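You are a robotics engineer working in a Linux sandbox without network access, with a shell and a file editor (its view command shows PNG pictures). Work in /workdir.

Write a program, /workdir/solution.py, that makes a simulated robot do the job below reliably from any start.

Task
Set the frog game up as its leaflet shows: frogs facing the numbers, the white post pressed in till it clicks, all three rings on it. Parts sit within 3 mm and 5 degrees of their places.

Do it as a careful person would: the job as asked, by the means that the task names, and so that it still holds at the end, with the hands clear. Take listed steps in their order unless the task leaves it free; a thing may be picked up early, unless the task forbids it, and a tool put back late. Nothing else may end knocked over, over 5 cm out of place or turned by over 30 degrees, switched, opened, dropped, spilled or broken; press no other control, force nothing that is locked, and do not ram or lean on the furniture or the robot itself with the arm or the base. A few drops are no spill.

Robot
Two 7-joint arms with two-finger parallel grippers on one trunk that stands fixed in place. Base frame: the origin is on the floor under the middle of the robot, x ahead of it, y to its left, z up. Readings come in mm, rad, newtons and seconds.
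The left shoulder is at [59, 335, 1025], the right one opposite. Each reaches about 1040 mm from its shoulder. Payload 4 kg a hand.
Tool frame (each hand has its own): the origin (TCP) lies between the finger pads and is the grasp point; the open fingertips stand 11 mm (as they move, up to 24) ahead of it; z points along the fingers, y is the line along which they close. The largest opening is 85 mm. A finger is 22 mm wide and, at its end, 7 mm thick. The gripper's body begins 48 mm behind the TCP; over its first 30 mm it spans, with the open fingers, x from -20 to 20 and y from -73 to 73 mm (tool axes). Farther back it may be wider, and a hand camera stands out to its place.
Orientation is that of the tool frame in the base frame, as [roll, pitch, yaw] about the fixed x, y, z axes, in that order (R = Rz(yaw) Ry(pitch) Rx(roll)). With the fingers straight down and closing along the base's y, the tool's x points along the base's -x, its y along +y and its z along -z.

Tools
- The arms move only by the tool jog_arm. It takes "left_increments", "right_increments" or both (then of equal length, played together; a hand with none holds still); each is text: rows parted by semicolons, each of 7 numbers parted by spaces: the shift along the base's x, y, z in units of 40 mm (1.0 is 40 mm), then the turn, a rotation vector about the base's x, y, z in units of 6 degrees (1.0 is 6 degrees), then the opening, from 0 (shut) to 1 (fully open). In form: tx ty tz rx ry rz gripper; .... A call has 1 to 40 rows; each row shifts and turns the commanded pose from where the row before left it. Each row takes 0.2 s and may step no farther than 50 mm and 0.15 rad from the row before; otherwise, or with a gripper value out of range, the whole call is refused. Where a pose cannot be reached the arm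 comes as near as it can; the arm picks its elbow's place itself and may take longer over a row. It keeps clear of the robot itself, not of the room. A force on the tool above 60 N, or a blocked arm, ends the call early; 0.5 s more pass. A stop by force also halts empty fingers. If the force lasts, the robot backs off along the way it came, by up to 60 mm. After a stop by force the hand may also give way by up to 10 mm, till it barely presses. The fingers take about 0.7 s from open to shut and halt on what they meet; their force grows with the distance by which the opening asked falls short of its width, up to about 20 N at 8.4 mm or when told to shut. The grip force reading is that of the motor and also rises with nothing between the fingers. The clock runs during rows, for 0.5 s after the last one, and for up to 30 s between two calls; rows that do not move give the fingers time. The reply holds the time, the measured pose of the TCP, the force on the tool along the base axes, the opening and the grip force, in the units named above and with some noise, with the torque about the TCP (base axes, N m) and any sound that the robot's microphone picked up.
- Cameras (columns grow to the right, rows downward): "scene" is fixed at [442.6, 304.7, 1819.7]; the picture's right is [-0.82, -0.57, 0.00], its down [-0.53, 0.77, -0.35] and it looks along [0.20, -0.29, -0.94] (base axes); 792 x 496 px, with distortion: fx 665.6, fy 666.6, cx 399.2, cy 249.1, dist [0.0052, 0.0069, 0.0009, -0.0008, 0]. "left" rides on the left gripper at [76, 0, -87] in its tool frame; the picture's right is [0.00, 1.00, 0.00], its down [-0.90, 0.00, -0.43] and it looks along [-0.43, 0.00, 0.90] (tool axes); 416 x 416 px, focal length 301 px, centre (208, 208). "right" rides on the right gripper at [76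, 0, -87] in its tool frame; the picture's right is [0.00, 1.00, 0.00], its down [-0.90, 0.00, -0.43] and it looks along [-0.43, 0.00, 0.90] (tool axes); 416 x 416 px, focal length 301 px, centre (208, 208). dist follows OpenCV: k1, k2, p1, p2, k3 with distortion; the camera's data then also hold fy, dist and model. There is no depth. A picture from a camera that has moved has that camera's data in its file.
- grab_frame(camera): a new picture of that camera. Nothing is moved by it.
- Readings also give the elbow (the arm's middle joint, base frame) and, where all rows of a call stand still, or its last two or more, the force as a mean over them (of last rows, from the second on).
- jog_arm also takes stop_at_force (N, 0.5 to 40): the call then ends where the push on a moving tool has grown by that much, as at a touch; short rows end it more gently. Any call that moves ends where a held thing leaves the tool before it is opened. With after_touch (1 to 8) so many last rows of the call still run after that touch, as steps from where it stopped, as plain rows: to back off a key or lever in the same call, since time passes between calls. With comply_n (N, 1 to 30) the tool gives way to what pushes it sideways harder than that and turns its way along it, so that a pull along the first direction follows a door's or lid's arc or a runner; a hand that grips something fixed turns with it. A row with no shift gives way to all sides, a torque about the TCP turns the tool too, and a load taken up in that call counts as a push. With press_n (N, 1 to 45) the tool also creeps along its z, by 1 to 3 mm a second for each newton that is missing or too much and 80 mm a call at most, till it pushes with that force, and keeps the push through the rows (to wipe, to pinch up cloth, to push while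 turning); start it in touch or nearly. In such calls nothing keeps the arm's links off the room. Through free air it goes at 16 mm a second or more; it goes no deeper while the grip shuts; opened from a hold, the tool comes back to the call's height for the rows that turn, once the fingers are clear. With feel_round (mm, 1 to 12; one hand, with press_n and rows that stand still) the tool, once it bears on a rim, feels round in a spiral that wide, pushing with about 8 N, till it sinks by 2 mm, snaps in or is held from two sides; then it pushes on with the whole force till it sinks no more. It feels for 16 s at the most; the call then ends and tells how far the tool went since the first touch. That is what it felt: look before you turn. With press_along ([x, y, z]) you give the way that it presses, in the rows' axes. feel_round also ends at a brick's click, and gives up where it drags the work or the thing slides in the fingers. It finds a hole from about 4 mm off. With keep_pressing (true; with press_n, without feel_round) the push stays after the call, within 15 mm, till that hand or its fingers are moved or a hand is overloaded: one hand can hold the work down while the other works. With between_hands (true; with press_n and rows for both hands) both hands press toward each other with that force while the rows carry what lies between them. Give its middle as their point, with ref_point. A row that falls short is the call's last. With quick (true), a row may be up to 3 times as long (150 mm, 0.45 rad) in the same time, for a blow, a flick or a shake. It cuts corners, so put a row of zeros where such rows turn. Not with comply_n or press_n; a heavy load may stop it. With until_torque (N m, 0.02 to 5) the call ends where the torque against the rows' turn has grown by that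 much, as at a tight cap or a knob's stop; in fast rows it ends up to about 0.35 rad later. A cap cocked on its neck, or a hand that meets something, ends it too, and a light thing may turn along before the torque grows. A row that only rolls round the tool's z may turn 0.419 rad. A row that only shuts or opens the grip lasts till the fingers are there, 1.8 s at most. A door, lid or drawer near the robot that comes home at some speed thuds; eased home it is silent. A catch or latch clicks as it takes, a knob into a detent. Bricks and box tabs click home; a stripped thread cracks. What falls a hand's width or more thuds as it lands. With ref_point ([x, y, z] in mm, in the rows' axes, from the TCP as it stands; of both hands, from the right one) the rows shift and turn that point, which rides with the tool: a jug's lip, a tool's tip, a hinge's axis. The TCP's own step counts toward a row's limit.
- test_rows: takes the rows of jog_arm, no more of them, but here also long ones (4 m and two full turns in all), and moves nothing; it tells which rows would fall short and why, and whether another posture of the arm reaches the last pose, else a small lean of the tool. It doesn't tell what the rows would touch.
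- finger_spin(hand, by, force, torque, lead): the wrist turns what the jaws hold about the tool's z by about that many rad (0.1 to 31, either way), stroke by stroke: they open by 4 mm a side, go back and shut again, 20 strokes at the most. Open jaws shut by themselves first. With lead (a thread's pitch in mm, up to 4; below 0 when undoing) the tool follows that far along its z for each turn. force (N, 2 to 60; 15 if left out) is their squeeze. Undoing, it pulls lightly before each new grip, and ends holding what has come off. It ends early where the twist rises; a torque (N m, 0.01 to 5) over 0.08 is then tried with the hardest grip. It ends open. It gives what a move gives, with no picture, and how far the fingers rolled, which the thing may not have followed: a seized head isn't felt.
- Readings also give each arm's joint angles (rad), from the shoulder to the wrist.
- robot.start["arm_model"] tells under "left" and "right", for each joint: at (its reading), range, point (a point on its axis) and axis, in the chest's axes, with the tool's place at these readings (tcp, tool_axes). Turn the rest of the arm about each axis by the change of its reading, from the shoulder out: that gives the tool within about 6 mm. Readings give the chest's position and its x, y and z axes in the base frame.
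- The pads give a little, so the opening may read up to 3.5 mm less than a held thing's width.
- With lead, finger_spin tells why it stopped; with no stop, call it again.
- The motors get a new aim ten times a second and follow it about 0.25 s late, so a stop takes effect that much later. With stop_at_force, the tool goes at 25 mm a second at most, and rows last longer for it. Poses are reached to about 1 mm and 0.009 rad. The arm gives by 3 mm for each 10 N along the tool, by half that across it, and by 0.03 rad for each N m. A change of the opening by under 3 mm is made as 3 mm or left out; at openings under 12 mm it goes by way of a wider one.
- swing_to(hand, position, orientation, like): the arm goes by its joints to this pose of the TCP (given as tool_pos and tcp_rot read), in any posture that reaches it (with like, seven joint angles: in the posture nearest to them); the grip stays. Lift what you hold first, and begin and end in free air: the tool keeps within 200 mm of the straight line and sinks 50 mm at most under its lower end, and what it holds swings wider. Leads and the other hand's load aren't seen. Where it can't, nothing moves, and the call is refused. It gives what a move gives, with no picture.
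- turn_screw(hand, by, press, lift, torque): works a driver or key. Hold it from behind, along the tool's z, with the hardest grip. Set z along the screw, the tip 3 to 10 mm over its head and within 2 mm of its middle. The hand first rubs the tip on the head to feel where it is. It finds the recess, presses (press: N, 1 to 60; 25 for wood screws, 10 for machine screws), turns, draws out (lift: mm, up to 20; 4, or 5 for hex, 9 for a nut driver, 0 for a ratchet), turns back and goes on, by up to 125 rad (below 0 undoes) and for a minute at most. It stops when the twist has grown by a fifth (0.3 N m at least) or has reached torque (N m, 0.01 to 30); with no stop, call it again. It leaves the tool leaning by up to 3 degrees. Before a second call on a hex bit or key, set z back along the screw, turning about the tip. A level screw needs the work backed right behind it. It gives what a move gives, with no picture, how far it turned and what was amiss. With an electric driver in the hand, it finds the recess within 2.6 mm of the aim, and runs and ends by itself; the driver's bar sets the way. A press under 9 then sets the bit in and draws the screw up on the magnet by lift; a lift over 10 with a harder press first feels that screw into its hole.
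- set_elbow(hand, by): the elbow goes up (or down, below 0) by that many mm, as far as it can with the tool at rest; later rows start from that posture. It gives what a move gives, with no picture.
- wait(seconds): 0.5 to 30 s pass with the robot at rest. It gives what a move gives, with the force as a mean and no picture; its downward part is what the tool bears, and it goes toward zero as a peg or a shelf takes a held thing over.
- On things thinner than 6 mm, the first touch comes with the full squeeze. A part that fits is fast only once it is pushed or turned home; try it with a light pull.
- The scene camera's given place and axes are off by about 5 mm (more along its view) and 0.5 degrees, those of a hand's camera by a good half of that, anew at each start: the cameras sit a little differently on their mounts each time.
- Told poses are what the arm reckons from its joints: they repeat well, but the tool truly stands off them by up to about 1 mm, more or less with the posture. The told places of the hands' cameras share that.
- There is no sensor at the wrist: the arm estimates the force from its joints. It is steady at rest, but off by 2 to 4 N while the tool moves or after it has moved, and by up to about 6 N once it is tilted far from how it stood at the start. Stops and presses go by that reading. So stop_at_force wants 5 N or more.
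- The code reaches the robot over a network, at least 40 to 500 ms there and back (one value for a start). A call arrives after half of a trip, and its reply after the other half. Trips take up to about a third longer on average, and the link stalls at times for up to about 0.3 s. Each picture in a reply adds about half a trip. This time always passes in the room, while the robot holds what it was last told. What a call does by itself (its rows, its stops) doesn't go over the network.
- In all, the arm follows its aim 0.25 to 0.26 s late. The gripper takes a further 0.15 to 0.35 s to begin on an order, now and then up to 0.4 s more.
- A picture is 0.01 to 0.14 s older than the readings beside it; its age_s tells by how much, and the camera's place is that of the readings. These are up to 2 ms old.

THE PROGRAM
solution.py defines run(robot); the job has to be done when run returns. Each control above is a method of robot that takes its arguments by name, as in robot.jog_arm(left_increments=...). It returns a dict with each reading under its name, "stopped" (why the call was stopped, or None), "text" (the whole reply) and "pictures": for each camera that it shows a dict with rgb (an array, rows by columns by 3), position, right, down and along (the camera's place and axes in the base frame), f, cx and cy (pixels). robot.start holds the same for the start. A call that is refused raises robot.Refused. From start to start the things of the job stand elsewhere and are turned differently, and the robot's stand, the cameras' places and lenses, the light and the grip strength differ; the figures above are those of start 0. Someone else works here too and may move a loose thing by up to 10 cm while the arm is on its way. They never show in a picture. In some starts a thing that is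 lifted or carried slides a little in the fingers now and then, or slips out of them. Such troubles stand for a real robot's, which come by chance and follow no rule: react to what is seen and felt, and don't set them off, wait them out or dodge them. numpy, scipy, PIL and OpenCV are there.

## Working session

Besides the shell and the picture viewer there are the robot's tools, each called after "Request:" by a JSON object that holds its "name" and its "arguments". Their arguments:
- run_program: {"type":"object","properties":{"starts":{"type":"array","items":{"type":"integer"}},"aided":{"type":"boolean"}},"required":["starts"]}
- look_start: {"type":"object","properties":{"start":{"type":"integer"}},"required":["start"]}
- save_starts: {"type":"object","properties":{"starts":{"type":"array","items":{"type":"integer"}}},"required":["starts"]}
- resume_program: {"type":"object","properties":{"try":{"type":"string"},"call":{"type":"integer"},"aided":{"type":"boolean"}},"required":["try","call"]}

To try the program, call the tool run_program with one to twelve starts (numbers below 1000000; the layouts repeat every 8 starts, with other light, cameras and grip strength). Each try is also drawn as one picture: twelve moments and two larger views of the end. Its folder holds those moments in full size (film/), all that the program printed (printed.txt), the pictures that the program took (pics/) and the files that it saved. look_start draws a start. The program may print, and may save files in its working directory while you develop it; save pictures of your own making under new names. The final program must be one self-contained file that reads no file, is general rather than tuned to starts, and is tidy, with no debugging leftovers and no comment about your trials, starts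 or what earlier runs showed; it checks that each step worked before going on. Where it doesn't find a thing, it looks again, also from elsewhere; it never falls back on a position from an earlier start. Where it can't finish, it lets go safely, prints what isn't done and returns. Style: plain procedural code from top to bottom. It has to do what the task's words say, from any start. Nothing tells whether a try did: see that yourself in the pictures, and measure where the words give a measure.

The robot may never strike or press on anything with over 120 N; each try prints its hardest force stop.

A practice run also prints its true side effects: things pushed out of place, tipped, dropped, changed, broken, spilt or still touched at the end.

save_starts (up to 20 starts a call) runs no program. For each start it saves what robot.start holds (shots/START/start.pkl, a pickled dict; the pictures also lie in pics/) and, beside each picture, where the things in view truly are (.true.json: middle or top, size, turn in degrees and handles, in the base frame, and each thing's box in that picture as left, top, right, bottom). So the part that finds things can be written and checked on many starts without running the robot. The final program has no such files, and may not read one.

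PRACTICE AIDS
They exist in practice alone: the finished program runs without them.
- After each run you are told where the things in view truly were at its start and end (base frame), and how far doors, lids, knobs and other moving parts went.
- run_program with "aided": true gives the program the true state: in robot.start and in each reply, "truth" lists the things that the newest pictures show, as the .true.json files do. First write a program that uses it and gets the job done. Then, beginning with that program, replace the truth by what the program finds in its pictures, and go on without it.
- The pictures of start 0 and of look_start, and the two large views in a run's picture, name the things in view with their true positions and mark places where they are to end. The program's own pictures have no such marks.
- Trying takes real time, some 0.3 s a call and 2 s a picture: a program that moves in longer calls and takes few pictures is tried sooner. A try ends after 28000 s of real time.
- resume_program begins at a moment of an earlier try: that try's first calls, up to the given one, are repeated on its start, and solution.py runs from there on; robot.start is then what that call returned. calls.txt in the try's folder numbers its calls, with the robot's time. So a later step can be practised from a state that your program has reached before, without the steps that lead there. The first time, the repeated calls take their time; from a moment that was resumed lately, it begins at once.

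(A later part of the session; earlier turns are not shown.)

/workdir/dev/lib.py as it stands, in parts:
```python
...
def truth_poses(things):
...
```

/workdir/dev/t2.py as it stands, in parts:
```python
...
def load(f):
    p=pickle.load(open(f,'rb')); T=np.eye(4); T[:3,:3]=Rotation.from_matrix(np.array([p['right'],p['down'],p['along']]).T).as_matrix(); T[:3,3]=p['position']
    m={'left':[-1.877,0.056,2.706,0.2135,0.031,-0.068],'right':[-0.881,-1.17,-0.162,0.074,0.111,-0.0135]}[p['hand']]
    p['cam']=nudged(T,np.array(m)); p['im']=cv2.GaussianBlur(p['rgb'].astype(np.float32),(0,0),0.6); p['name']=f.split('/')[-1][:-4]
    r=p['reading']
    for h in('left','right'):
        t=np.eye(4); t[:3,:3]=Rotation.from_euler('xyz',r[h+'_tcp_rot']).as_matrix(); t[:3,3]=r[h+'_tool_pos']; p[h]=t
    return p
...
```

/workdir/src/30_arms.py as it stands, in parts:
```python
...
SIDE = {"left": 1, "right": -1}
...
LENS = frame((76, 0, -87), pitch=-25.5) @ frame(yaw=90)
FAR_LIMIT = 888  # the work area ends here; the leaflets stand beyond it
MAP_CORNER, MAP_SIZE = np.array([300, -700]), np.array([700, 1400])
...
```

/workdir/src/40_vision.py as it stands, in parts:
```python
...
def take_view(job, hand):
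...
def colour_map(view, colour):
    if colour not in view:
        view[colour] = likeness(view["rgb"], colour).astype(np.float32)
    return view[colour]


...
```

Request:
{"name": "run_program", "arguments": {"starts": [0,1,2,3,4,5,6,7,9,10,12,14], "aided": true}}

```text
start 0: the program ran to its end; ended at 69 s after 21 calls; force stops 0; side effects: none; picture: runs/009_start0/film.png
truly, at the start (base frame, mm): frog game box middle [739.0, -10.0, 786.0], turned -85.0 degrees; red back board middle [719.0, -281.0, 804.0], turned -86.0 degrees; blue side board middle [666.0, -265.0, 791.0], turned -86.0 degrees; brass bridge middle [539.0, -161.0, 761.0], turned -116.0 degrees; blue side board middle [614.0, -269.0, 791.0], turned -86.0 degrees; brass bridge middle [673.0, -435.0, 761.0], turned -55.0 degrees; big brass frog middle [755.0, 268.0, 772.0], turned -59.0 degrees; small brass frog middle [746.0, 349.0, 763.0], turned -65.0 degrees; small brass frog middle [744.0, 158.0, 763.0], turned -100.0 degrees; paddle spinner middle [553.0, 141.0, 755.0], turned -110.0 degrees; throwing ring middle [686.0, 356.0, 744.0], turned -78.0 degrees; throwing ring middle [659.0, 258.0, 744.0], turned -94.0 degrees; throwing ring middle [589.0, 54.0, 744.0], turned -71.0 degrees; white ring post middle [633.0, -367.0, 775.0], turned -86.0 degrees; board holder middle [667.0, -285.0, 750.0], turned -86.0 degrees
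truly, at the end (base frame, mm): frog game box middle [739.0, -10.0, 786.0], turned -85.0 degrees; red back board middle [719.0, -281.0, 804.0], turned -86.0 degrees; blue side board middle [666.0, -265.0, 791.0], turned -86.0 degrees; brass bridge middle [539.0, -161.0, 761.0], turned -116.0 degrees; blue side board middle [614.0, -269.0, 791.0], turned -86.0 degrees; brass bridge middle [673.0, -435.0, 761.0], turned -55.0 degrees; big brass frog middle [755.0, 268.0, 772.0], turned -59.0 degrees; small brass frog middle [746.0, 349.0, 763.0], turned -65.0 degrees; small brass frog middle [744.0, 158.0, 763.0], turned -100.0 degrees; paddle spinner middle [553.0, 141.0, 755.0], turned -110.0 degrees; throwing ring middle [686.0, 356.0, 744.0], turned -78.0 degrees; throwing ring middle [659.0, 258.0, 744.0], turned -94.0 degrees; throwing ring middle [589.0, 54.0, 744.0], turned -71.0 degrees; white ring post middle [633.0, -367.0, 775.0], turned -86.0 degrees; board holder middle [667.0, -285.0, 750.0], turned -86.0 degrees; brass roof knob middle [640.0, -540.0, 752.0], turned -90.0 degrees
left [ 2. 19. -2. 93.  3. 43. -6.] 10.3
left [ 34.  29.   1.  76.  16.  54. -40.] 14.8
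right [ 2. 19.  1. 93.  1. 43. -2.] 25.3
right [ 33.  28.   3.  78.  14.  53. -37.] 42.2

start 1: the program ran to its end; ended at 66 s after 21 calls; force stops 0; side effects: none; picture: runs/009_start1/film.png
truly, at the start (base frame, mm): frog game box middle [719.0, -14.0, 786.0], turned -69.0 degrees; red back board middle [745.0, -269.0, 804.0], turned -69.0 degrees; blue side board middle [690.0, -269.0, 791.0], turned -69.0 degrees; brass bridge middle [547.0, -154.0, 761.0], turned -99.0 degrees; blue side board middle [641.0, -287.0, 791.0], turned -69.0 degrees; brass bridge middle [545.0, -352.0, 761.0], turned -74.0 degrees; big brass frog middle [782.0, 205.0, 772.0], turned -90.0 degrees; small brass frog middle [764.0, 274.0, 763.0], turned -80.0 degrees; small brass frog middle [711.0, 158.0, 763.0], turned -99.0 degrees; paddle spinner middle [632.0, 358.0, 755.0], turned -100.0 degrees; throwing ring middle [710.0, 297.0, 744.0], turned -72.0 degrees; throwing ring middle [638.0, 274.0, 744.0], turned -128.0 degrees; throwing ring middle [563.0, 193.0, 744.0], turned -76.0 degrees; white ring post middle [688.0, -377.0, 775.0], turned -69.0 degrees
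truly, at the end (base frame, mm): frog game box middle [719.0, -14.0, 786.0], turned -69.0 degrees; red back board middle [745.0, -269.0, 804.0], turned -69.0 degrees; blue side board middle [690.0, -269.0, 791.0], turned -69.0 degrees; blue side board middle [641.0, -287.0, 791.0], turned -69.0 degrees; brass bridge middle [545.0, -352.0, 761.0], turned -74.0 degrees; big brass frog middle [782.0, 205.0, 772.0], turned -90.0 degrees; small brass frog middle [764.0, 274.0, 763.0], turned -80.0 degrees; small brass frog middle [711.0, 158.0, 763.0], turned -99.0 degrees; paddle spinner middle [632.0, 358.0, 755.0], turned -100.0 degrees; throwing ring middle [710.0, 297.0, 744.0], turned -72.0 degrees; throwing ring middle [638.0, 274.0, 744.0], turned -128.0 degrees; throwing ring middle [563.0, 193.0, 744.0], turned -76.0 degrees; white ring post middle [688.0, -377.0, 775.0], turned -69.0 degrees; board holder middle [697.0, -288.0, 750.0], turned -69.0 degrees; brass roof knob middle [640.0, -540.0, 752.0], turned -90.0 degrees; frog game leaflet middle [989.0, 200.0, 873.0], turned -90.0 degrees
left [ 1. 19. -3. 93.  4. 43. -7.] 9.9
left [ 33.  29.   0.  76.  17.  54. -41.] 14.1
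right [ 6. 19.  6. 93. -2. 43.  1.] 24.1
right [ 36.  28.   8.  78.  10.  52. -34.] 40.5

start 2: the program ran to its end; ended at 74 s after 21 calls; force stops 0; side effects: none; picture: runs/009_start2/film.png
truly, at the start (base frame, mm): frog game box middle [739.0, -4.0, 786.0], turned -83.0 degrees; red back board middle [763.0, -293.0, 804.0], turned -90.0 degrees; blue side board middle [711.0, -274.0, 791.0], turned -90.0 degrees; brass bridge middle [537.0, -134.0, 761.0], turned -73.0 degrees; blue side board middle [659.0, -274.0, 791.0], turned -90.0 degrees; brass bridge middle [584.0, -387.0, 761.0], turned -75.0 degrees; big brass frog middle [727.0, 239.0, 772.0], turned -91.0 degrees; small brass frog middle [766.0, 322.0, 763.0], turned -95.0 degrees; small brass frog middle [830.0, 187.0, 763.0], turned -65.0 degrees; paddle spinner middle [528.0, 221.0, 755.0], turned -91.0 degrees; throwing ring middle [592.0, 315.0, 744.0], turned -88.0 degrees; throwing ring middle [636.0, 267.0, 744.0], turned -82.0 degrees; throwing ring middle [603.0, 175.0, 744.0], turned -62.0 degrees; white ring post middle [671.0, -374.0, 775.0], turned -90.0 degrees
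truly, at the end (base frame, mm): frog game box middle [739.0, -4.0, 786.0], turned -83.0 degrees; red back board middle [763.0, -293.0, 804.0], turned -90.0 degrees; blue side board middle [711.0, -274.0, 791.0], turned -90.0 degrees; blue side board middle [659.0, -274.0, 791.0], turned -90.0 degrees; brass bridge middle [584.0, -387.0, 761.0], turned -75.0 degrees; big brass frog middle [727.0, 239.0, 772.0], turned -91.0 degrees; small brass frog middle [766.0, 322.0, 763.0], turned -95.0 degrees; small brass frog middle [830.0, 187.0, 763.0], turned -65.0 degrees; paddle spinner middle [528.0, 221.0, 755.0], turned -91.0 degrees; throwing ring middle [592.0, 315.0, 744.0], turned -88.0 degrees; throwing ring middle [636.0, 267.0, 744.0], turned -82.0 degrees; throwing ring middle [603.0, 175.0, 744.0], turned -62.0 degrees; white ring post middle [671.0, -374.0, 775.0], turned -90.0 degrees; board holder middle [711.0, -294.0, 750.0], turned -90.0 degrees; brass roof knob middle [640.0, -540.0, 752.0], turned -90.0 degrees; frog game leaflet middle [972.0, 199.0, 873.0], turned -89.0 degrees
left [12. 18. 12. 93. -4. 43.  0.] 10.4
left [ 43.  30.  16.  76.   6.  53. -33.] 15.3
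right [10. 18. 12. 93. -6. 43.  4.] 26.4
right [ 41.  28.  16.  79.   6.  52. -31.] 44.2

start 3: the program ran to its end; ended at 66 s after 21 calls; force stops 0; side effects: none; picture: runs/009_start3/film.png
truly, at the start (base frame, mm): frog game box middle [740.0, -11.0, 786.0], turned -95.0 degrees; red back board middle [722.0, -279.0, 804.0], turned -80.0 degrees; blue side board middle [667.0, -268.0, 791.0], turned -80.0 degrees; brass bridge middle [539.0, -203.0, 761.0], turned -115.0 degrees; blue side board middle [616.0, -277.0, 791.0], turned -80.0 degrees; brass bridge middle [542.0, -357.0, 761.0], turned -96.0 degrees; big brass frog middle [720.0, 248.0, 772.0], turned -52.0 degrees; small brass frog middle [783.0, 371.0, 763.0], turned -76.0 degrees; small brass frog middle [703.0, 155.0, 763.0], turned -112.0 degrees; paddle spinner middle [550.0, 237.0, 755.0], turned -79.0 degrees; throwing ring middle [678.0, 358.0, 744.0], turned -97.0 degrees; throwing ring middle [547.0, 172.0, 744.0], turned -84.0 degrees; throwing ring middle [581.0, 88.0, 744.0], turned -52.0 degrees; white ring post middle [645.0, -374.0, 775.0], turned -80.0 degrees; board holder middle [671.0, -288.0, 750.0], turned -80.0 degrees
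truly, at the end (base frame, mm): frog game box middle [740.0, -11.0, 786.0], turned -95.0 degrees; red back board middle [722.0, -279.0, 804.0], turned -80.0 degrees; blue side board middle [667.0, -268.0, 791.0], turned -80.0 degrees; brass bridge middle [539.0, -203.0, 761.0], turned -115.0 degrees; blue side board middle [616.0, -277.0, 791.0], turned -80.0 degrees; brass bridge middle [542.0, -357.0, 761.0], turned -96.0 degrees; big brass frog middle [720.0, 248.0, 772.0], turned -52.0 degrees; small brass frog middle [783.0, 371.0, 763.0], turned -76.0 degrees; small brass frog middle [703.0, 155.0, 763.0], turned -112.0 degrees; paddle spinner middle [550.0, 237.0, 755.0], turned -79.0 degrees; throwing ring middle [678.0, 358.0, 744.0], turned -97.0 degrees; throwing ring middle [547.0, 172.0, 744.0], turned -84.0 degrees; throwing ring middle [581.0, 88.0, 744.0], turned -52.0 degrees; white ring post middle [645.0, -374.0, 775.0], turned -80.0 degrees; board holder middle [671.0, -288.0, 750.0], turned -80.0 degrees; brass roof knob middle [640.0, -540.0, 752.0], turned -90.0 degrees
left [-13.  20. -24.  92.  16.  45. -17.] 10.0
left [ 22.  31. -20.  75.  30.  57. -49.] 14.1
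right [ 2. 19.  2. 93. -1. 43. -0.] 24.1
right [ 34.  28.   5.  79.  13.  52. -36.] 40.6

start 4: the program ran to its end; ended at 71 s after 21 calls; force stops 0; side effects: none; picture: runs/009_start4/film.png
truly, at the start (base frame, mm): frog game box middle [737.0, -10.0, 786.0], turned -89.0 degrees; red back board middle [746.0, -278.0, 804.0], turned -105.0 degrees; blue side board middle [702.0, -245.0, 791.0], turned -105.0 degrees; brass bridge middle [559.0, -220.0, 761.0], turned -71.0 degrees; blue side board middle [651.0, -231.0, 791.0], turned -105.0 degrees; brass bridge middle [537.0, -330.0, 761.0], turned -111.0 degrees; big brass frog middle [720.0, 247.0, 772.0], turned -103.0 degrees; small brass frog middle [777.0, 374.0, 763.0], turned -102.0 degrees; small brass frog middle [710.0, 172.0, 763.0], turned -94.0 degrees; paddle spinner middle [602.0, 208.0, 755.0], turned -82.0 degrees; throwing ring middle [621.0, 345.0, 744.0], turned -107.0 degrees; throwing ring middle [617.0, 271.0, 744.0], turned -103.0 degrees; throwing ring middle [525.0, 80.0, 744.0], turned -96.0 degrees; white ring post middle [636.0, -330.0, 775.0], turned -105.0 degrees; board holder middle [696.0, -264.0, 750.0], turned -105.0 degrees
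truly, at the end (base frame, mm): frog game box middle [737.0, -10.0, 786.0], turned -89.0 degrees; red back board middle [746.0, -278.0, 804.0], turned -105.0 degrees; blue side board middle [702.0, -245.0, 791.0], turned -105.0 degrees; brass bridge middle [559.0, -220.0, 761.0], turned -71.0 degrees; blue side board middle [651.0, -231.0, 791.0], turned -105.0 degrees; brass bridge middle [537.0, -330.0, 761.0], turned -111.0 degrees; big brass frog middle [720.0, 247.0, 772.0], turned -103.0 degrees; small brass frog middle [777.0, 374.0, 763.0], turned -102.0 degrees; small brass frog middle [710.0, 172.0, 763.0], turned -94.0 degrees; paddle spinner middle [602.0, 208.0, 755.0], turned -82.0 degrees; throwing ring middle [621.0, 345.0, 744.0], turned -107.0 degrees; throwing ring middle [617.0, 271.0, 744.0], turned -103.0 degrees; throwing ring middle [525.0, 80.0, 744.0], turned -96.0 degrees; white ring post middle [636.0, -330.0, 775.0], turned -105.0 degrees; board holder middle [696.0, -264.0, 750.0], turned -105.0 degrees; brass roof knob middle [640.0, -540.0, 752.0], turned -90.0 degrees
left [ 6. 18.  3. 93.  1. 43. -4.] 10.1
left [ 37.  29.   6.  76.  13.  53. -38.] 14.8
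right [-1. 19. -3. 93.  2. 43. -3.] 25.4
right [ 32.  28.   1.  78.  16.  53. -38.] 42.9

start 5: the program ran to its end; ended at 68 s after 21 calls; force stops 0; side effects: none; picture: runs/009_start5/film.png
truly, at the start (base frame, mm): frog game box middle [745.0, -21.0, 786.0], turned -73.0 degrees; red back board middle [764.0, -278.0, 804.0], turned -67.0 degrees; blue side board middle [708.0, -280.0, 791.0], turned -67.0 degrees; brass bridge middle [569.0, -227.0, 761.0], turned -93.0 degrees; blue side board middle [660.0, -300.0, 791.0], turned -67.0 degrees; brass bridge middle [526.0, -309.0, 761.0], turned -103.0 degrees; big brass frog middle [747.0, 261.0, 772.0], turned -70.0 degrees; small brass frog middle [727.0, 367.0, 763.0], turned -78.0 degrees; small brass frog middle [738.0, 163.0, 763.0], turned -61.0 degrees; paddle spinner middle [662.0, 223.0, 755.0], turned -80.0 degrees; throwing ring middle [671.0, 386.0, 744.0], turned -74.0 degrees; throwing ring middle [646.0, 292.0, 744.0], turned -109.0 degrees; throwing ring middle [549.0, 170.0, 744.0], turned -69.0 degrees; white ring post middle [711.0, -387.0, 775.0], turned -67.0 degrees; short lantern candle middle [625.0, -620.0, 771.0], turned -90.0 degrees; brass roof knob middle [640.0, -540.0, 752.0], turned -90.0 degrees
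truly, at the end (base frame, mm): frog game box middle [745.0, -21.0, 786.0], turned -73.0 degrees; red back board middle [764.0, -278.0, 804.0], turned -67.0 degrees; blue side board middle [708.0, -280.0, 791.0], turned -67.0 degrees; brass bridge middle [569.0, -227.0, 761.0], turned -93.0 degrees; blue side board middle [660.0, -300.0, 791.0], turned -67.0 degrees; brass bridge middle [526.0, -309.0, 761.0], turned -103.0 degrees; big brass frog middle [747.0, 261.0, 772.0], turned -70.0 degrees; small brass frog middle [727.0, 367.0, 763.0], turned -78.0 degrees; small brass frog middle [738.0, 163.0, 763.0], turned -61.0 degrees; paddle spinner middle [662.0, 223.0, 755.0], turned -80.0 degrees; throwing ring middle [671.0, 386.0, 744.0], turned -74.0 degrees; throwing ring middle [646.0, 292.0, 744.0], turned -109.0 degrees; throwing ring middle [549.0, 170.0, 744.0], turned -69.0 degrees; white ring post middle [711.0, -387.0, 775.0], turned -67.0 degrees; board holder middle [716.0, -298.0, 750.0], turned -67.0 degrees; frog game leaflet middle [990.0, 202.0, 873.0], turned -91.0 degrees
left [11. 19.  9. 93. -2. 43. -2.] 10.1
left [ 40.  29.  11.  76.   9.  53. -35.] 14.5
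right [ -8.  19. -13.  93.   8.  43.  -8.] 24.9
right [ 25.  28. -10.  78.  23.  54. -44.] 41.6

start 6: the program ran to its end; ended at 71 s after 21 calls; force stops 0; side effects: none; picture: runs/009_start6/film.png
truly, at the start (base frame, mm): frog game box middle [739.0, -33.0, 786.0], turned -70.0 degrees; red back board middle [791.0, -358.0, 804.0], turned -123.0 degrees; blue side board middle [758.0, -314.0, 791.0], turned -123.0 degrees; brass bridge middle [551.0, -183.0, 761.0], turned -114.0 degrees; blue side board middle [714.0, -286.0, 791.0], turned -123.0 degrees; brass bridge middle [600.0, -260.0, 761.0], turned -123.0 degrees; big brass frog middle [741.0, 253.0, 772.0], turned -104.0 degrees; small brass frog middle [696.0, 344.0, 763.0], turned -72.0 degrees; small brass frog middle [758.0, 148.0, 763.0], turned -87.0 degrees; paddle spinner middle [615.0, 208.0, 755.0], turned -98.0 degrees; throwing ring middle [608.0, 309.0, 744.0], turned -69.0 degrees; throwing ring middle [707.0, 157.0, 744.0], turned -77.0 degrees; throwing ring middle [565.0, 91.0, 744.0], turned -114.0 degrees; white ring post middle [670.0, -376.0, 775.0], turned -123.0 degrees; short lantern candle middle [625.0, -620.0, 771.0], turned -90.0 degrees
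truly, at the end (base frame, mm): frog game box middle [739.0, -33.0, 786.0], turned -70.0 degrees; red back board middle [791.0, -358.0, 804.0], turned -123.0 degrees; blue side board middle [758.0, -314.0, 791.0], turned -123.0 degrees; brass bridge middle [551.0, -183.0, 761.0], turned -114.0 degrees; blue side board middle [714.0, -286.0, 791.0], turned -123.0 degrees; brass bridge middle [600.0, -260.0, 761.0], turned -123.0 degrees; big brass frog middle [741.0, 253.0, 772.0], turned -104.0 degrees; small brass frog middle [696.0, 344.0, 763.0], turned -72.0 degrees; small brass frog middle [758.0, 148.0, 763.0], turned -87.0 degrees; paddle spinner middle [615.0, 208.0, 755.0], turned -98.0 degrees; throwing ring middle [608.0, 309.0, 744.0], turned -69.0 degrees; throwing ring middle [707.0, 157.0, 744.0], turned -77.0 degrees; throwing ring middle [565.0, 91.0, 744.0], turned -114.0 degrees; white ring post middle [670.0, -376.0, 775.0], turned -123.0 degrees; board holder middle [747.0, -330.0, 750.0], turned -123.0 degrees; brass roof knob middle [640.0, -540.0, 752.0], turned -90.0 degrees
left [-15.  21. -26.  92.  18.  44. -18.] 10.3
left [ 21.  31. -21.  75.  31.  58. -50.] 14.9
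right [-12.  19. -18.  92.  11.  44. -10.] 25.6
right [ 23.  29. -14.  78.  26.  55. -46.] 43.1

start 7: the program ran to its end; ended at 66 s after 21 calls; force stops 0; side effects: none; picture: runs/009_start7/film.png
truly, at the start (base frame, mm): frog game box middle [768.0, -8.0, 786.0], turned -91.0 degrees; red back board middle [768.0, -321.0, 804.0], turned -80.0 degrees; blue side board middle [713.0, -310.0, 791.0], turned -80.0 degrees; brass bridge middle [573.0, -211.0, 761.0], turned -121.0 degrees; blue side board middle [662.0, -319.0, 791.0], turned -80.0 degrees; brass bridge middle [547.0, -382.0, 761.0], turned -67.0 degrees; big brass frog middle [779.0, 273.0, 772.0], turned -78.0 degrees; small brass frog middle [716.0, 391.0, 763.0], turned -85.0 degrees; small brass frog middle [613.0, 47.0, 763.0], turned -62.0 degrees; paddle spinner middle [636.0, 202.0, 755.0], turned -70.0 degrees; throwing ring middle [652.0, 382.0, 744.0], turned -76.0 degrees; throwing ring middle [697.0, 245.0, 744.0], turned -55.0 degrees; throwing ring middle [555.0, 191.0, 744.0], turned -66.0 degrees; white ring post middle [691.0, -416.0, 775.0], turned -80.0 degrees
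truly, at the end (base frame, mm): frog game box middle [768.0, -8.0, 786.0], turned -91.0 degrees; red back board middle [768.0, -321.0, 804.0], turned -80.0 degrees; blue side board middle [713.0, -310.0, 791.0], turned -80.0 degrees; brass bridge middle [573.0, -211.0, 761.0], turned -121.0 degrees; blue side board middle [662.0, -319.0, 791.0], turned -80.0 degrees; brass bridge middle [547.0, -382.0, 761.0], turned -67.0 degrees; big brass frog middle [779.0, 273.0, 772.0], turned -78.0 degrees; small brass frog middle [716.0, 391.0, 763.0], turned -85.0 degrees; small brass frog middle [613.0, 47.0, 763.0], turned -62.0 degrees; paddle spinner middle [636.0, 202.0, 755.0], turned -70.0 degrees; throwing ring middle [652.0, 382.0, 744.0], turned -76.0 degrees; throwing ring middle [697.0, 245.0, 744.0], turned -55.0 degrees; throwing ring middle [555.0, 191.0, 744.0], turned -66.0 degrees; white ring post middle [691.0, -416.0, 775.0], turned -80.0 degrees; board holder middle [717.0, -330.0, 750.0], turned -80.0 degrees; brass roof knob middle [640.0, -540.0, 752.0], turned -90.0 degrees
left [-17.  22. -30.  92.  21.  45. -20.] 9.8
left [ 19.  32. -24.  75.  33.  58. -51.] 13.9
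right [ 6. 19.  7. 93. -3. 43.  2.] 23.9
right [ 37.  28.  10.  79.  10.  52. -34.] 40.2

start 9: the program ran to its end; ended at 80 s after 23 calls; force stops 0; side effects: none; picture: runs/009_start9/film.png
truly, at the start (base frame, mm): frog game box middle [719.0, -15.0, 786.0], turned -69.0 degrees; red back board middle [745.0, -269.0, 804.0], turned -69.0 degrees; blue side board middle [690.0, -269.0, 791.0], turned -69.0 degrees; brass bridge middle [547.0, -154.0, 761.0], turned -99.0 degrees; blue side board middle [641.0, -288.0, 791.0], turned -69.0 degrees; brass bridge middle [545.0, -353.0, 761.0], turned -74.0 degrees; big brass frog middle [782.0, 205.0, 772.0], turned -90.0 degrees; small brass frog middle [764.0, 274.0, 763.0], turned -80.0 degrees; small brass frog middle [711.0, 158.0, 763.0], turned -99.0 degrees; paddle spinner middle [632.0, 358.0, 755.0], turned -100.0 degrees; throwing ring middle [710.0, 297.0, 744.0], turned -72.0 degrees; throwing ring middle [638.0, 274.0, 744.0], turned -128.0 degrees; throwing ring middle [563.0, 193.0, 744.0], turned -76.0 degrees; white ring post middle [688.0, -377.0, 775.0], turned -69.0 degrees; board holder middle [697.0, -288.0, 750.0], turned -69.0 degrees
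truly, at the end (base frame, mm): frog game box middle [719.0, -15.0, 786.0], turned -69.0 degrees; red back board middle [745.0, -269.0, 804.0], turned -69.0 degrees; blue side board middle [690.0, -269.0, 791.0], turned -69.0 degrees; brass bridge middle [547.0, -154.0, 761.0], turned -99.0 degrees; blue side board middle [641.0, -288.0, 791.0], turned -69.0 degrees; brass bridge middle [545.0, -353.0, 761.0], turned -74.0 degrees; big brass frog middle [782.0, 205.0, 772.0], turned -90.0 degrees; small brass frog middle [764.0, 274.0, 763.0], turned -80.0 degrees; small brass frog middle [711.0, 158.0, 763.0], turned -99.0 degrees; paddle spinner middle [632.0, 358.0, 755.0], turned -100.0 degrees; throwing ring middle [710.0, 297.0, 744.0], turned -72.0 degrees; throwing ring middle [638.0, 274.0, 744.0], turned -128.0 degrees; throwing ring middle [563.0, 193.0, 744.0], turned -76.0 degrees; white ring post middle [688.0, -377.0, 775.0], turned -69.0 degrees; board holder middle [697.0, -288.0, 750.0], turned -69.0 degrees; brass roof knob middle [640.0, -540.0, 752.0], turned -90.0 degrees
left [-15.  21. -27.  92.  18.  45. -18.] 10.3
left [ 21.  31. -21.  76.  32.  57. -51.] 20.7
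right [-41.  36. -72.  91.  52.  59. -41.] 34.3
right [ -0.  40. -60.  77.  58.  69. -64.] 51.5

start 10: the program ran to its end; ended at 76 s after 21 calls; force stops 0; side effects: none; picture: runs/009_start10/film.png
truly, at the start (base frame, mm): frog game box middle [739.0, -3.0, 786.0], turned -83.0 degrees; red back board middle [763.0, -293.0, 804.0], turned -90.0 degrees; blue side board middle [711.0, -273.0, 791.0], turned -90.0 degrees; brass bridge middle [537.0, -134.0, 761.0], turned -73.0 degrees; blue side board middle [659.0, -274.0, 791.0], turned -90.0 degrees; brass bridge middle [584.0, -386.0, 761.0], turned -75.0 degrees; big brass frog middle [726.0, 239.0, 772.0], turned -91.0 degrees; small brass frog middle [766.0, 323.0, 763.0], turned -95.0 degrees; small brass frog middle [830.0, 187.0, 763.0], turned -65.0 degrees; paddle spinner middle [528.0, 221.0, 755.0], turned -91.0 degrees; throwing ring middle [592.0, 315.0, 744.0], turned -88.0 degrees; throwing ring middle [635.0, 267.0, 744.0], turned -82.0 degrees; throwing ring middle [603.0, 175.0, 744.0], turned -62.0 degrees; white ring post middle [671.0, -373.0, 775.0], turned -90.0 degrees; board holder middle [711.0, -293.0, 750.0], turned -90.0 degrees
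truly, at the end (base frame, mm): frog game box middle [739.0, -3.0, 786.0], turned -83.0 degrees; red back board middle [763.0, -293.0, 804.0], turned -90.0 degrees; blue side board middle [711.0, -273.0, 791.0], turned -90.0 degrees; brass bridge middle [537.0, -134.0, 761.0], turned -73.0 degrees; blue side board middle [659.0, -274.0, 791.0], turned -90.0 degrees; brass bridge middle [584.0, -386.0, 761.0], turned -75.0 degrees; big brass frog middle [726.0, 239.0, 772.0], turned -91.0 degrees; small brass frog middle [766.0, 323.0, 763.0], turned -95.0 degrees; small brass frog middle [830.0, 187.0, 763.0], turned -65.0 degrees; paddle spinner middle [528.0, 221.0, 755.0], turned -91.0 degrees; throwing ring middle [592.0, 315.0, 744.0], turned -88.0 degrees; throwing ring middle [635.0, 267.0, 744.0], turned -82.0 degrees; throwing ring middle [603.0, 175.0, 744.0], turned -62.0 degrees; white ring post middle [671.0, -373.0, 775.0], turned -90.0 degrees; board holder middle [711.0, -293.0, 750.0], turned -90.0 degrees; brass roof knob middle [640.0, -540.0, 752.0], turned -90.0 degrees
left [-12.  20. -22.  92.  16.  44. -16.] 10.6
left [ 24.  31. -17.  76.  28.  57. -48.] 15.6
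right [-1. 19. -2. 93.  1. 43. -2.] 27.0
right [ 32.  28.   2.  78.  15.  53. -38.] 45.3

start 12: the program ran to its end; ended at 75 s after 21 calls; force stops 0; side effects: none; picture: runs/009_start12/film.png
truly, at the start (base frame, mm): frog game box middle [737.0, -10.0, 786.0], turned -89.0 degrees; red back board middle [746.0, -278.0, 804.0], turned -105.0 degrees; blue side board middle [702.0, -245.0, 791.0], turned -105.0 degrees; brass bridge middle [559.0, -220.0, 761.0], turned -71.0 degrees; blue side board middle [651.0, -231.0, 791.0], turned -105.0 degrees; brass bridge middle [537.0, -330.0, 761.0], turned -111.0 degrees; big brass frog middle [720.0, 247.0, 772.0], turned -103.0 degrees; small brass frog middle [777.0, 374.0, 763.0], turned -102.0 degrees; small brass frog middle [710.0, 172.0, 763.0], turned -94.0 degrees; paddle spinner middle [602.0, 208.0, 755.0], turned -82.0 degrees; throwing ring middle [621.0, 345.0, 744.0], turned -107.0 degrees; throwing ring middle [617.0, 271.0, 744.0], turned -103.0 degrees; throwing ring middle [525.0, 80.0, 744.0], turned -96.0 degrees; white ring post middle [636.0, -330.0, 775.0], turned -105.0 degrees; board holder middle [696.0, -264.0, 750.0], turned -105.0 degrees
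truly, at the end (base frame, mm): frog game box middle [737.0, -10.0, 786.0], turned -89.0 degrees; red back board middle [746.0, -278.0, 804.0], turned -105.0 degrees; blue side board middle [702.0, -245.0, 791.0], turned -105.0 degrees; brass bridge middle [559.0, -220.0, 761.0], turned -71.0 degrees; blue side board middle [651.0, -231.0, 791.0], turned -105.0 degrees; brass bridge middle [537.0, -330.0, 761.0], turned -111.0 degrees; big brass frog middle [720.0, 247.0, 772.0], turned -103.0 degrees; small brass frog middle [777.0, 374.0, 763.0], turned -102.0 degrees; small brass frog middle [710.0, 172.0, 763.0], turned -94.0 degrees; paddle spinner middle [602.0, 208.0, 755.0], turned -82.0 degrees; throwing ring middle [621.0, 345.0, 744.0], turned -107.0 degrees; throwing ring middle [617.0, 271.0, 744.0], turned -103.0 degrees; throwing ring middle [525.0, 80.0, 744.0], turned -96.0 degrees; white ring post middle [636.0, -330.0, 775.0], turned -105.0 degrees; board holder middle [696.0, -264.0, 750.0], turned -105.0 degrees; brass roof knob middle [640.0, -540.0, 752.0], turned -90.0 degrees
left [ 4. 19. -0. 92.  3. 43. -6.] 10.5
left [ 34.  29.   2.  76.  15.  54. -39.] 15.5
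right [ 5. 18.  5. 93. -2. 43.  1.] 26.7
right [ 36.  28.   8.  79.  11.  52. -35.] 44.7

start 14: the program ran to its end; ended at 70 s after 21 calls; force stops 0; side effects: none; picture: runs/009_start14/film.png
truly, at the start (base frame, mm): frog game box middle [739.0, -33.0, 786.0], turned -70.0 degrees; red back board middle [791.0, -358.0, 804.0], turned -123.0 degrees; blue side board middle [758.0, -314.0, 791.0], turned -123.0 degrees; brass bridge middle [551.0, -183.0, 761.0], turned -114.0 degrees; blue side board middle [714.0, -286.0, 791.0], turned -123.0 degrees; brass bridge middle [600.0, -260.0, 761.0], turned -123.0 degrees; big brass frog middle [741.0, 253.0, 772.0], turned -104.0 degrees; small brass frog middle [696.0, 344.0, 763.0], turned -72.0 degrees; small brass frog middle [758.0, 148.0, 763.0], turned -87.0 degrees; paddle spinner middle [615.0, 208.0, 755.0], turned -98.0 degrees; throwing ring middle [608.0, 309.0, 744.0], turned -69.0 degrees; throwing ring middle [707.0, 157.0, 744.0], turned -77.0 degrees; throwing ring middle [565.0, 91.0, 744.0], turned -114.0 degrees; white ring post middle [670.0, -376.0, 775.0], turned -123.0 degrees; board holder middle [747.0, -330.0, 750.0], turned -123.0 degrees
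truly, at the end (base frame, mm): frog game box middle [739.0, -33.0, 786.0], turned -70.0 degrees; red back board middle [791.0, -358.0, 804.0], turned -123.0 degrees; blue side board middle [758.0, -314.0, 791.0], turned -123.0 degrees; brass bridge middle [551.0, -183.0, 761.0], turned -114.0 degrees; blue side board middle [714.0, -286.0, 791.0], turned -123.0 degrees; brass bridge middle [600.0, -260.0, 761.0], turned -123.0 degrees; big brass frog middle [741.0, 253.0, 772.0], turned -104.0 degrees; small brass frog middle [696.0, 344.0, 763.0], turned -72.0 degrees; small brass frog middle [758.0, 148.0, 763.0], turned -87.0 degrees; paddle spinner middle [615.0, 208.0, 755.0], turned -98.0 degrees; throwing ring middle [608.0, 309.0, 744.0], turned -69.0 degrees; throwing ring middle [707.0, 157.0, 744.0], turned -77.0 degrees; white ring post middle [670.0, -376.0, 775.0], turned -123.0 degrees; board holder middle [747.0, -330.0, 750.0], turned -123.0 degrees; brass roof knob middle [640.0, -540.0, 752.0], turned -90.0 degrees; frog game leaflet middle [986.0, 203.0, 873.0], turned -90.0 degrees
left [ 9. 19.  6. 93. -1. 43. -3.] 10.2
left [ 39.  29.   9.  77.  11.  53. -37.] 14.8
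right [ 1. 19. -1. 93.  1. 43. -2.] 25.2
right [ 33.  28.   3.  79.  14.  52. -38.] 42.3
```

```bash
cd /workdir; sed -i 's/^FAR_LIMIT = 888/FAR_LIMIT = 878/' src/30_arms.py; cat >> dev/lib.py <<'E'
class Stub:
    def __init__(s): s.next=None
    def grab_frame(s,camera): return {'pictures':{camera:s.next}}
def blank():
    return dict(robot=Stub(),shoulder={h:np.array([59,335*SIDE[h],1025.]) for h in SIDE},table=740,poses={},seated={},held={},opening={'left':85,'right':85},lenses={h:np.eye(4) for h in SIDE},gains={})
def as_view(job,h,pic,now):
    job['robot'].next=pic; job['now']=now; v=take_view(job,h); v['raw']=pic['rgb']; return v
def load9(s):
    job=blank(); D=pickle.load(open(f'/workdir/runs/009_start{s}/views.pkl','rb'))
    th={}
    for d in D:
        T=d[3]; T=T['things'] if isinstance(T,dict) else T
        for t in T: th[(t['name'],*t['centre'])]=t
    return job,[as_view(job,*d[:3]) for d in D],truth_poses(th.values())
def classes(v):
    out=np.zeros(v['rgb'].shape,np.float32)
    for c,col in dict(green=(0,150,0),red=(255,0,0),blue=(0,80,255),white=(255,255,255),brass=(255,200,0)).items(): out+=colour_map(v,c)[...,None]*col
    return np.clip(out,0,255).astype(np.uint8)
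def save(ims,cols,out='/workdir/v/a.png'):
    ims=list(ims)
    while len(ims)%cols: ims.append(ims[0]*0)
    cv2.imwrite(out,np.vstack([np.hstack(ims[i:i+cols]) for i in range(0,len(ims),cols)])[...,::-1])
E
cat > dev/t.py <<'E'
exec(open('dev/lib.py').read())
ims=[]
for s in (0,1,2,3,4,5,6,7,9,10,12,14):
    job,V,P=load9(s); print(s,{h:g.round(2).tolist() for h,g in job['gains'].items()})
    if s in(1,9):
        for i in (0,2,4,5,6,7): ims+=[V[i]['raw'],classes(V[i])]
save(ims,4)
E
python3 dev/t.py
```

```text
0 {'left': [1.100000023841858, 1.100000023841858, 1.100000023841858], 'right': [1.1399999856948853, 1.059999942779541, 1.0199999809265137]}
1 {'left': [0.9800000190734863, 0.8899999856948853, 0.8299999833106995], 'right': [0.949999988079071, 0.8600000143051147, 0.8100000023841858]}
2 {'left': [0.9800000190734863, 0.9700000286102295, 0.9700000286102295], 'right': [1.1699999570846558, 1.1399999856948853, 1.149999976158142]}
3 {'left': [1.3700000047683716, 1.350000023841858, 1.3899999856948853], 'right': [1.2699999809265137, 1.1799999475479126, 1.2200000286102295]}
4 {'left': [1.190000057220459, 1.159999966621399, 1.190000057220459], 'right': [1.1200000047683716, 1.090000033378601, 1.1200000047683716]}
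5 {'left': [1.0199999809265137, 0.949999988079071, 0.9200000166893005], 'right': [0.9599999785423279, 0.8899999856948853, 0.8600000143051147]}
6 {'left': [1.0099999904632568, 0.9399999976158142, 0.9399999976158142], 'right': [1.100000023841858, 1.0499999523162842, 1.059999942779541]}
7 {'left': [1.0299999713897705, 1.0099999904632568, 1.0700000524520874], 'right': [1.0499999523162842, 1.0299999713897705, 1.090000033378601]}
9 {'left': [1.3700000047683716, 1.2799999713897705, 1.2300000190734863], 'right': [1.0, 0.9399999976158142, 0.9200000166893005]}
10 {'left': [1.1200000047683716, 1.0399999618530273, 1.0399999618530273], 'right': [1.100000023841858, 1.0499999523162842, 1.0299999713897705]}
12 {'left': [0.9800000190734863, 0.9700000286102295, 0.9900000095367432], 'right': [1.0099999904632568, 1.0399999618530273, 1.059999942779541]}
14 {'left': [1.159999966621399, 1.059999942779541, 1.0299999713897705], 'right': [1.1200000047683716, 1.059999942779541, 1.0299999713897705]}
```

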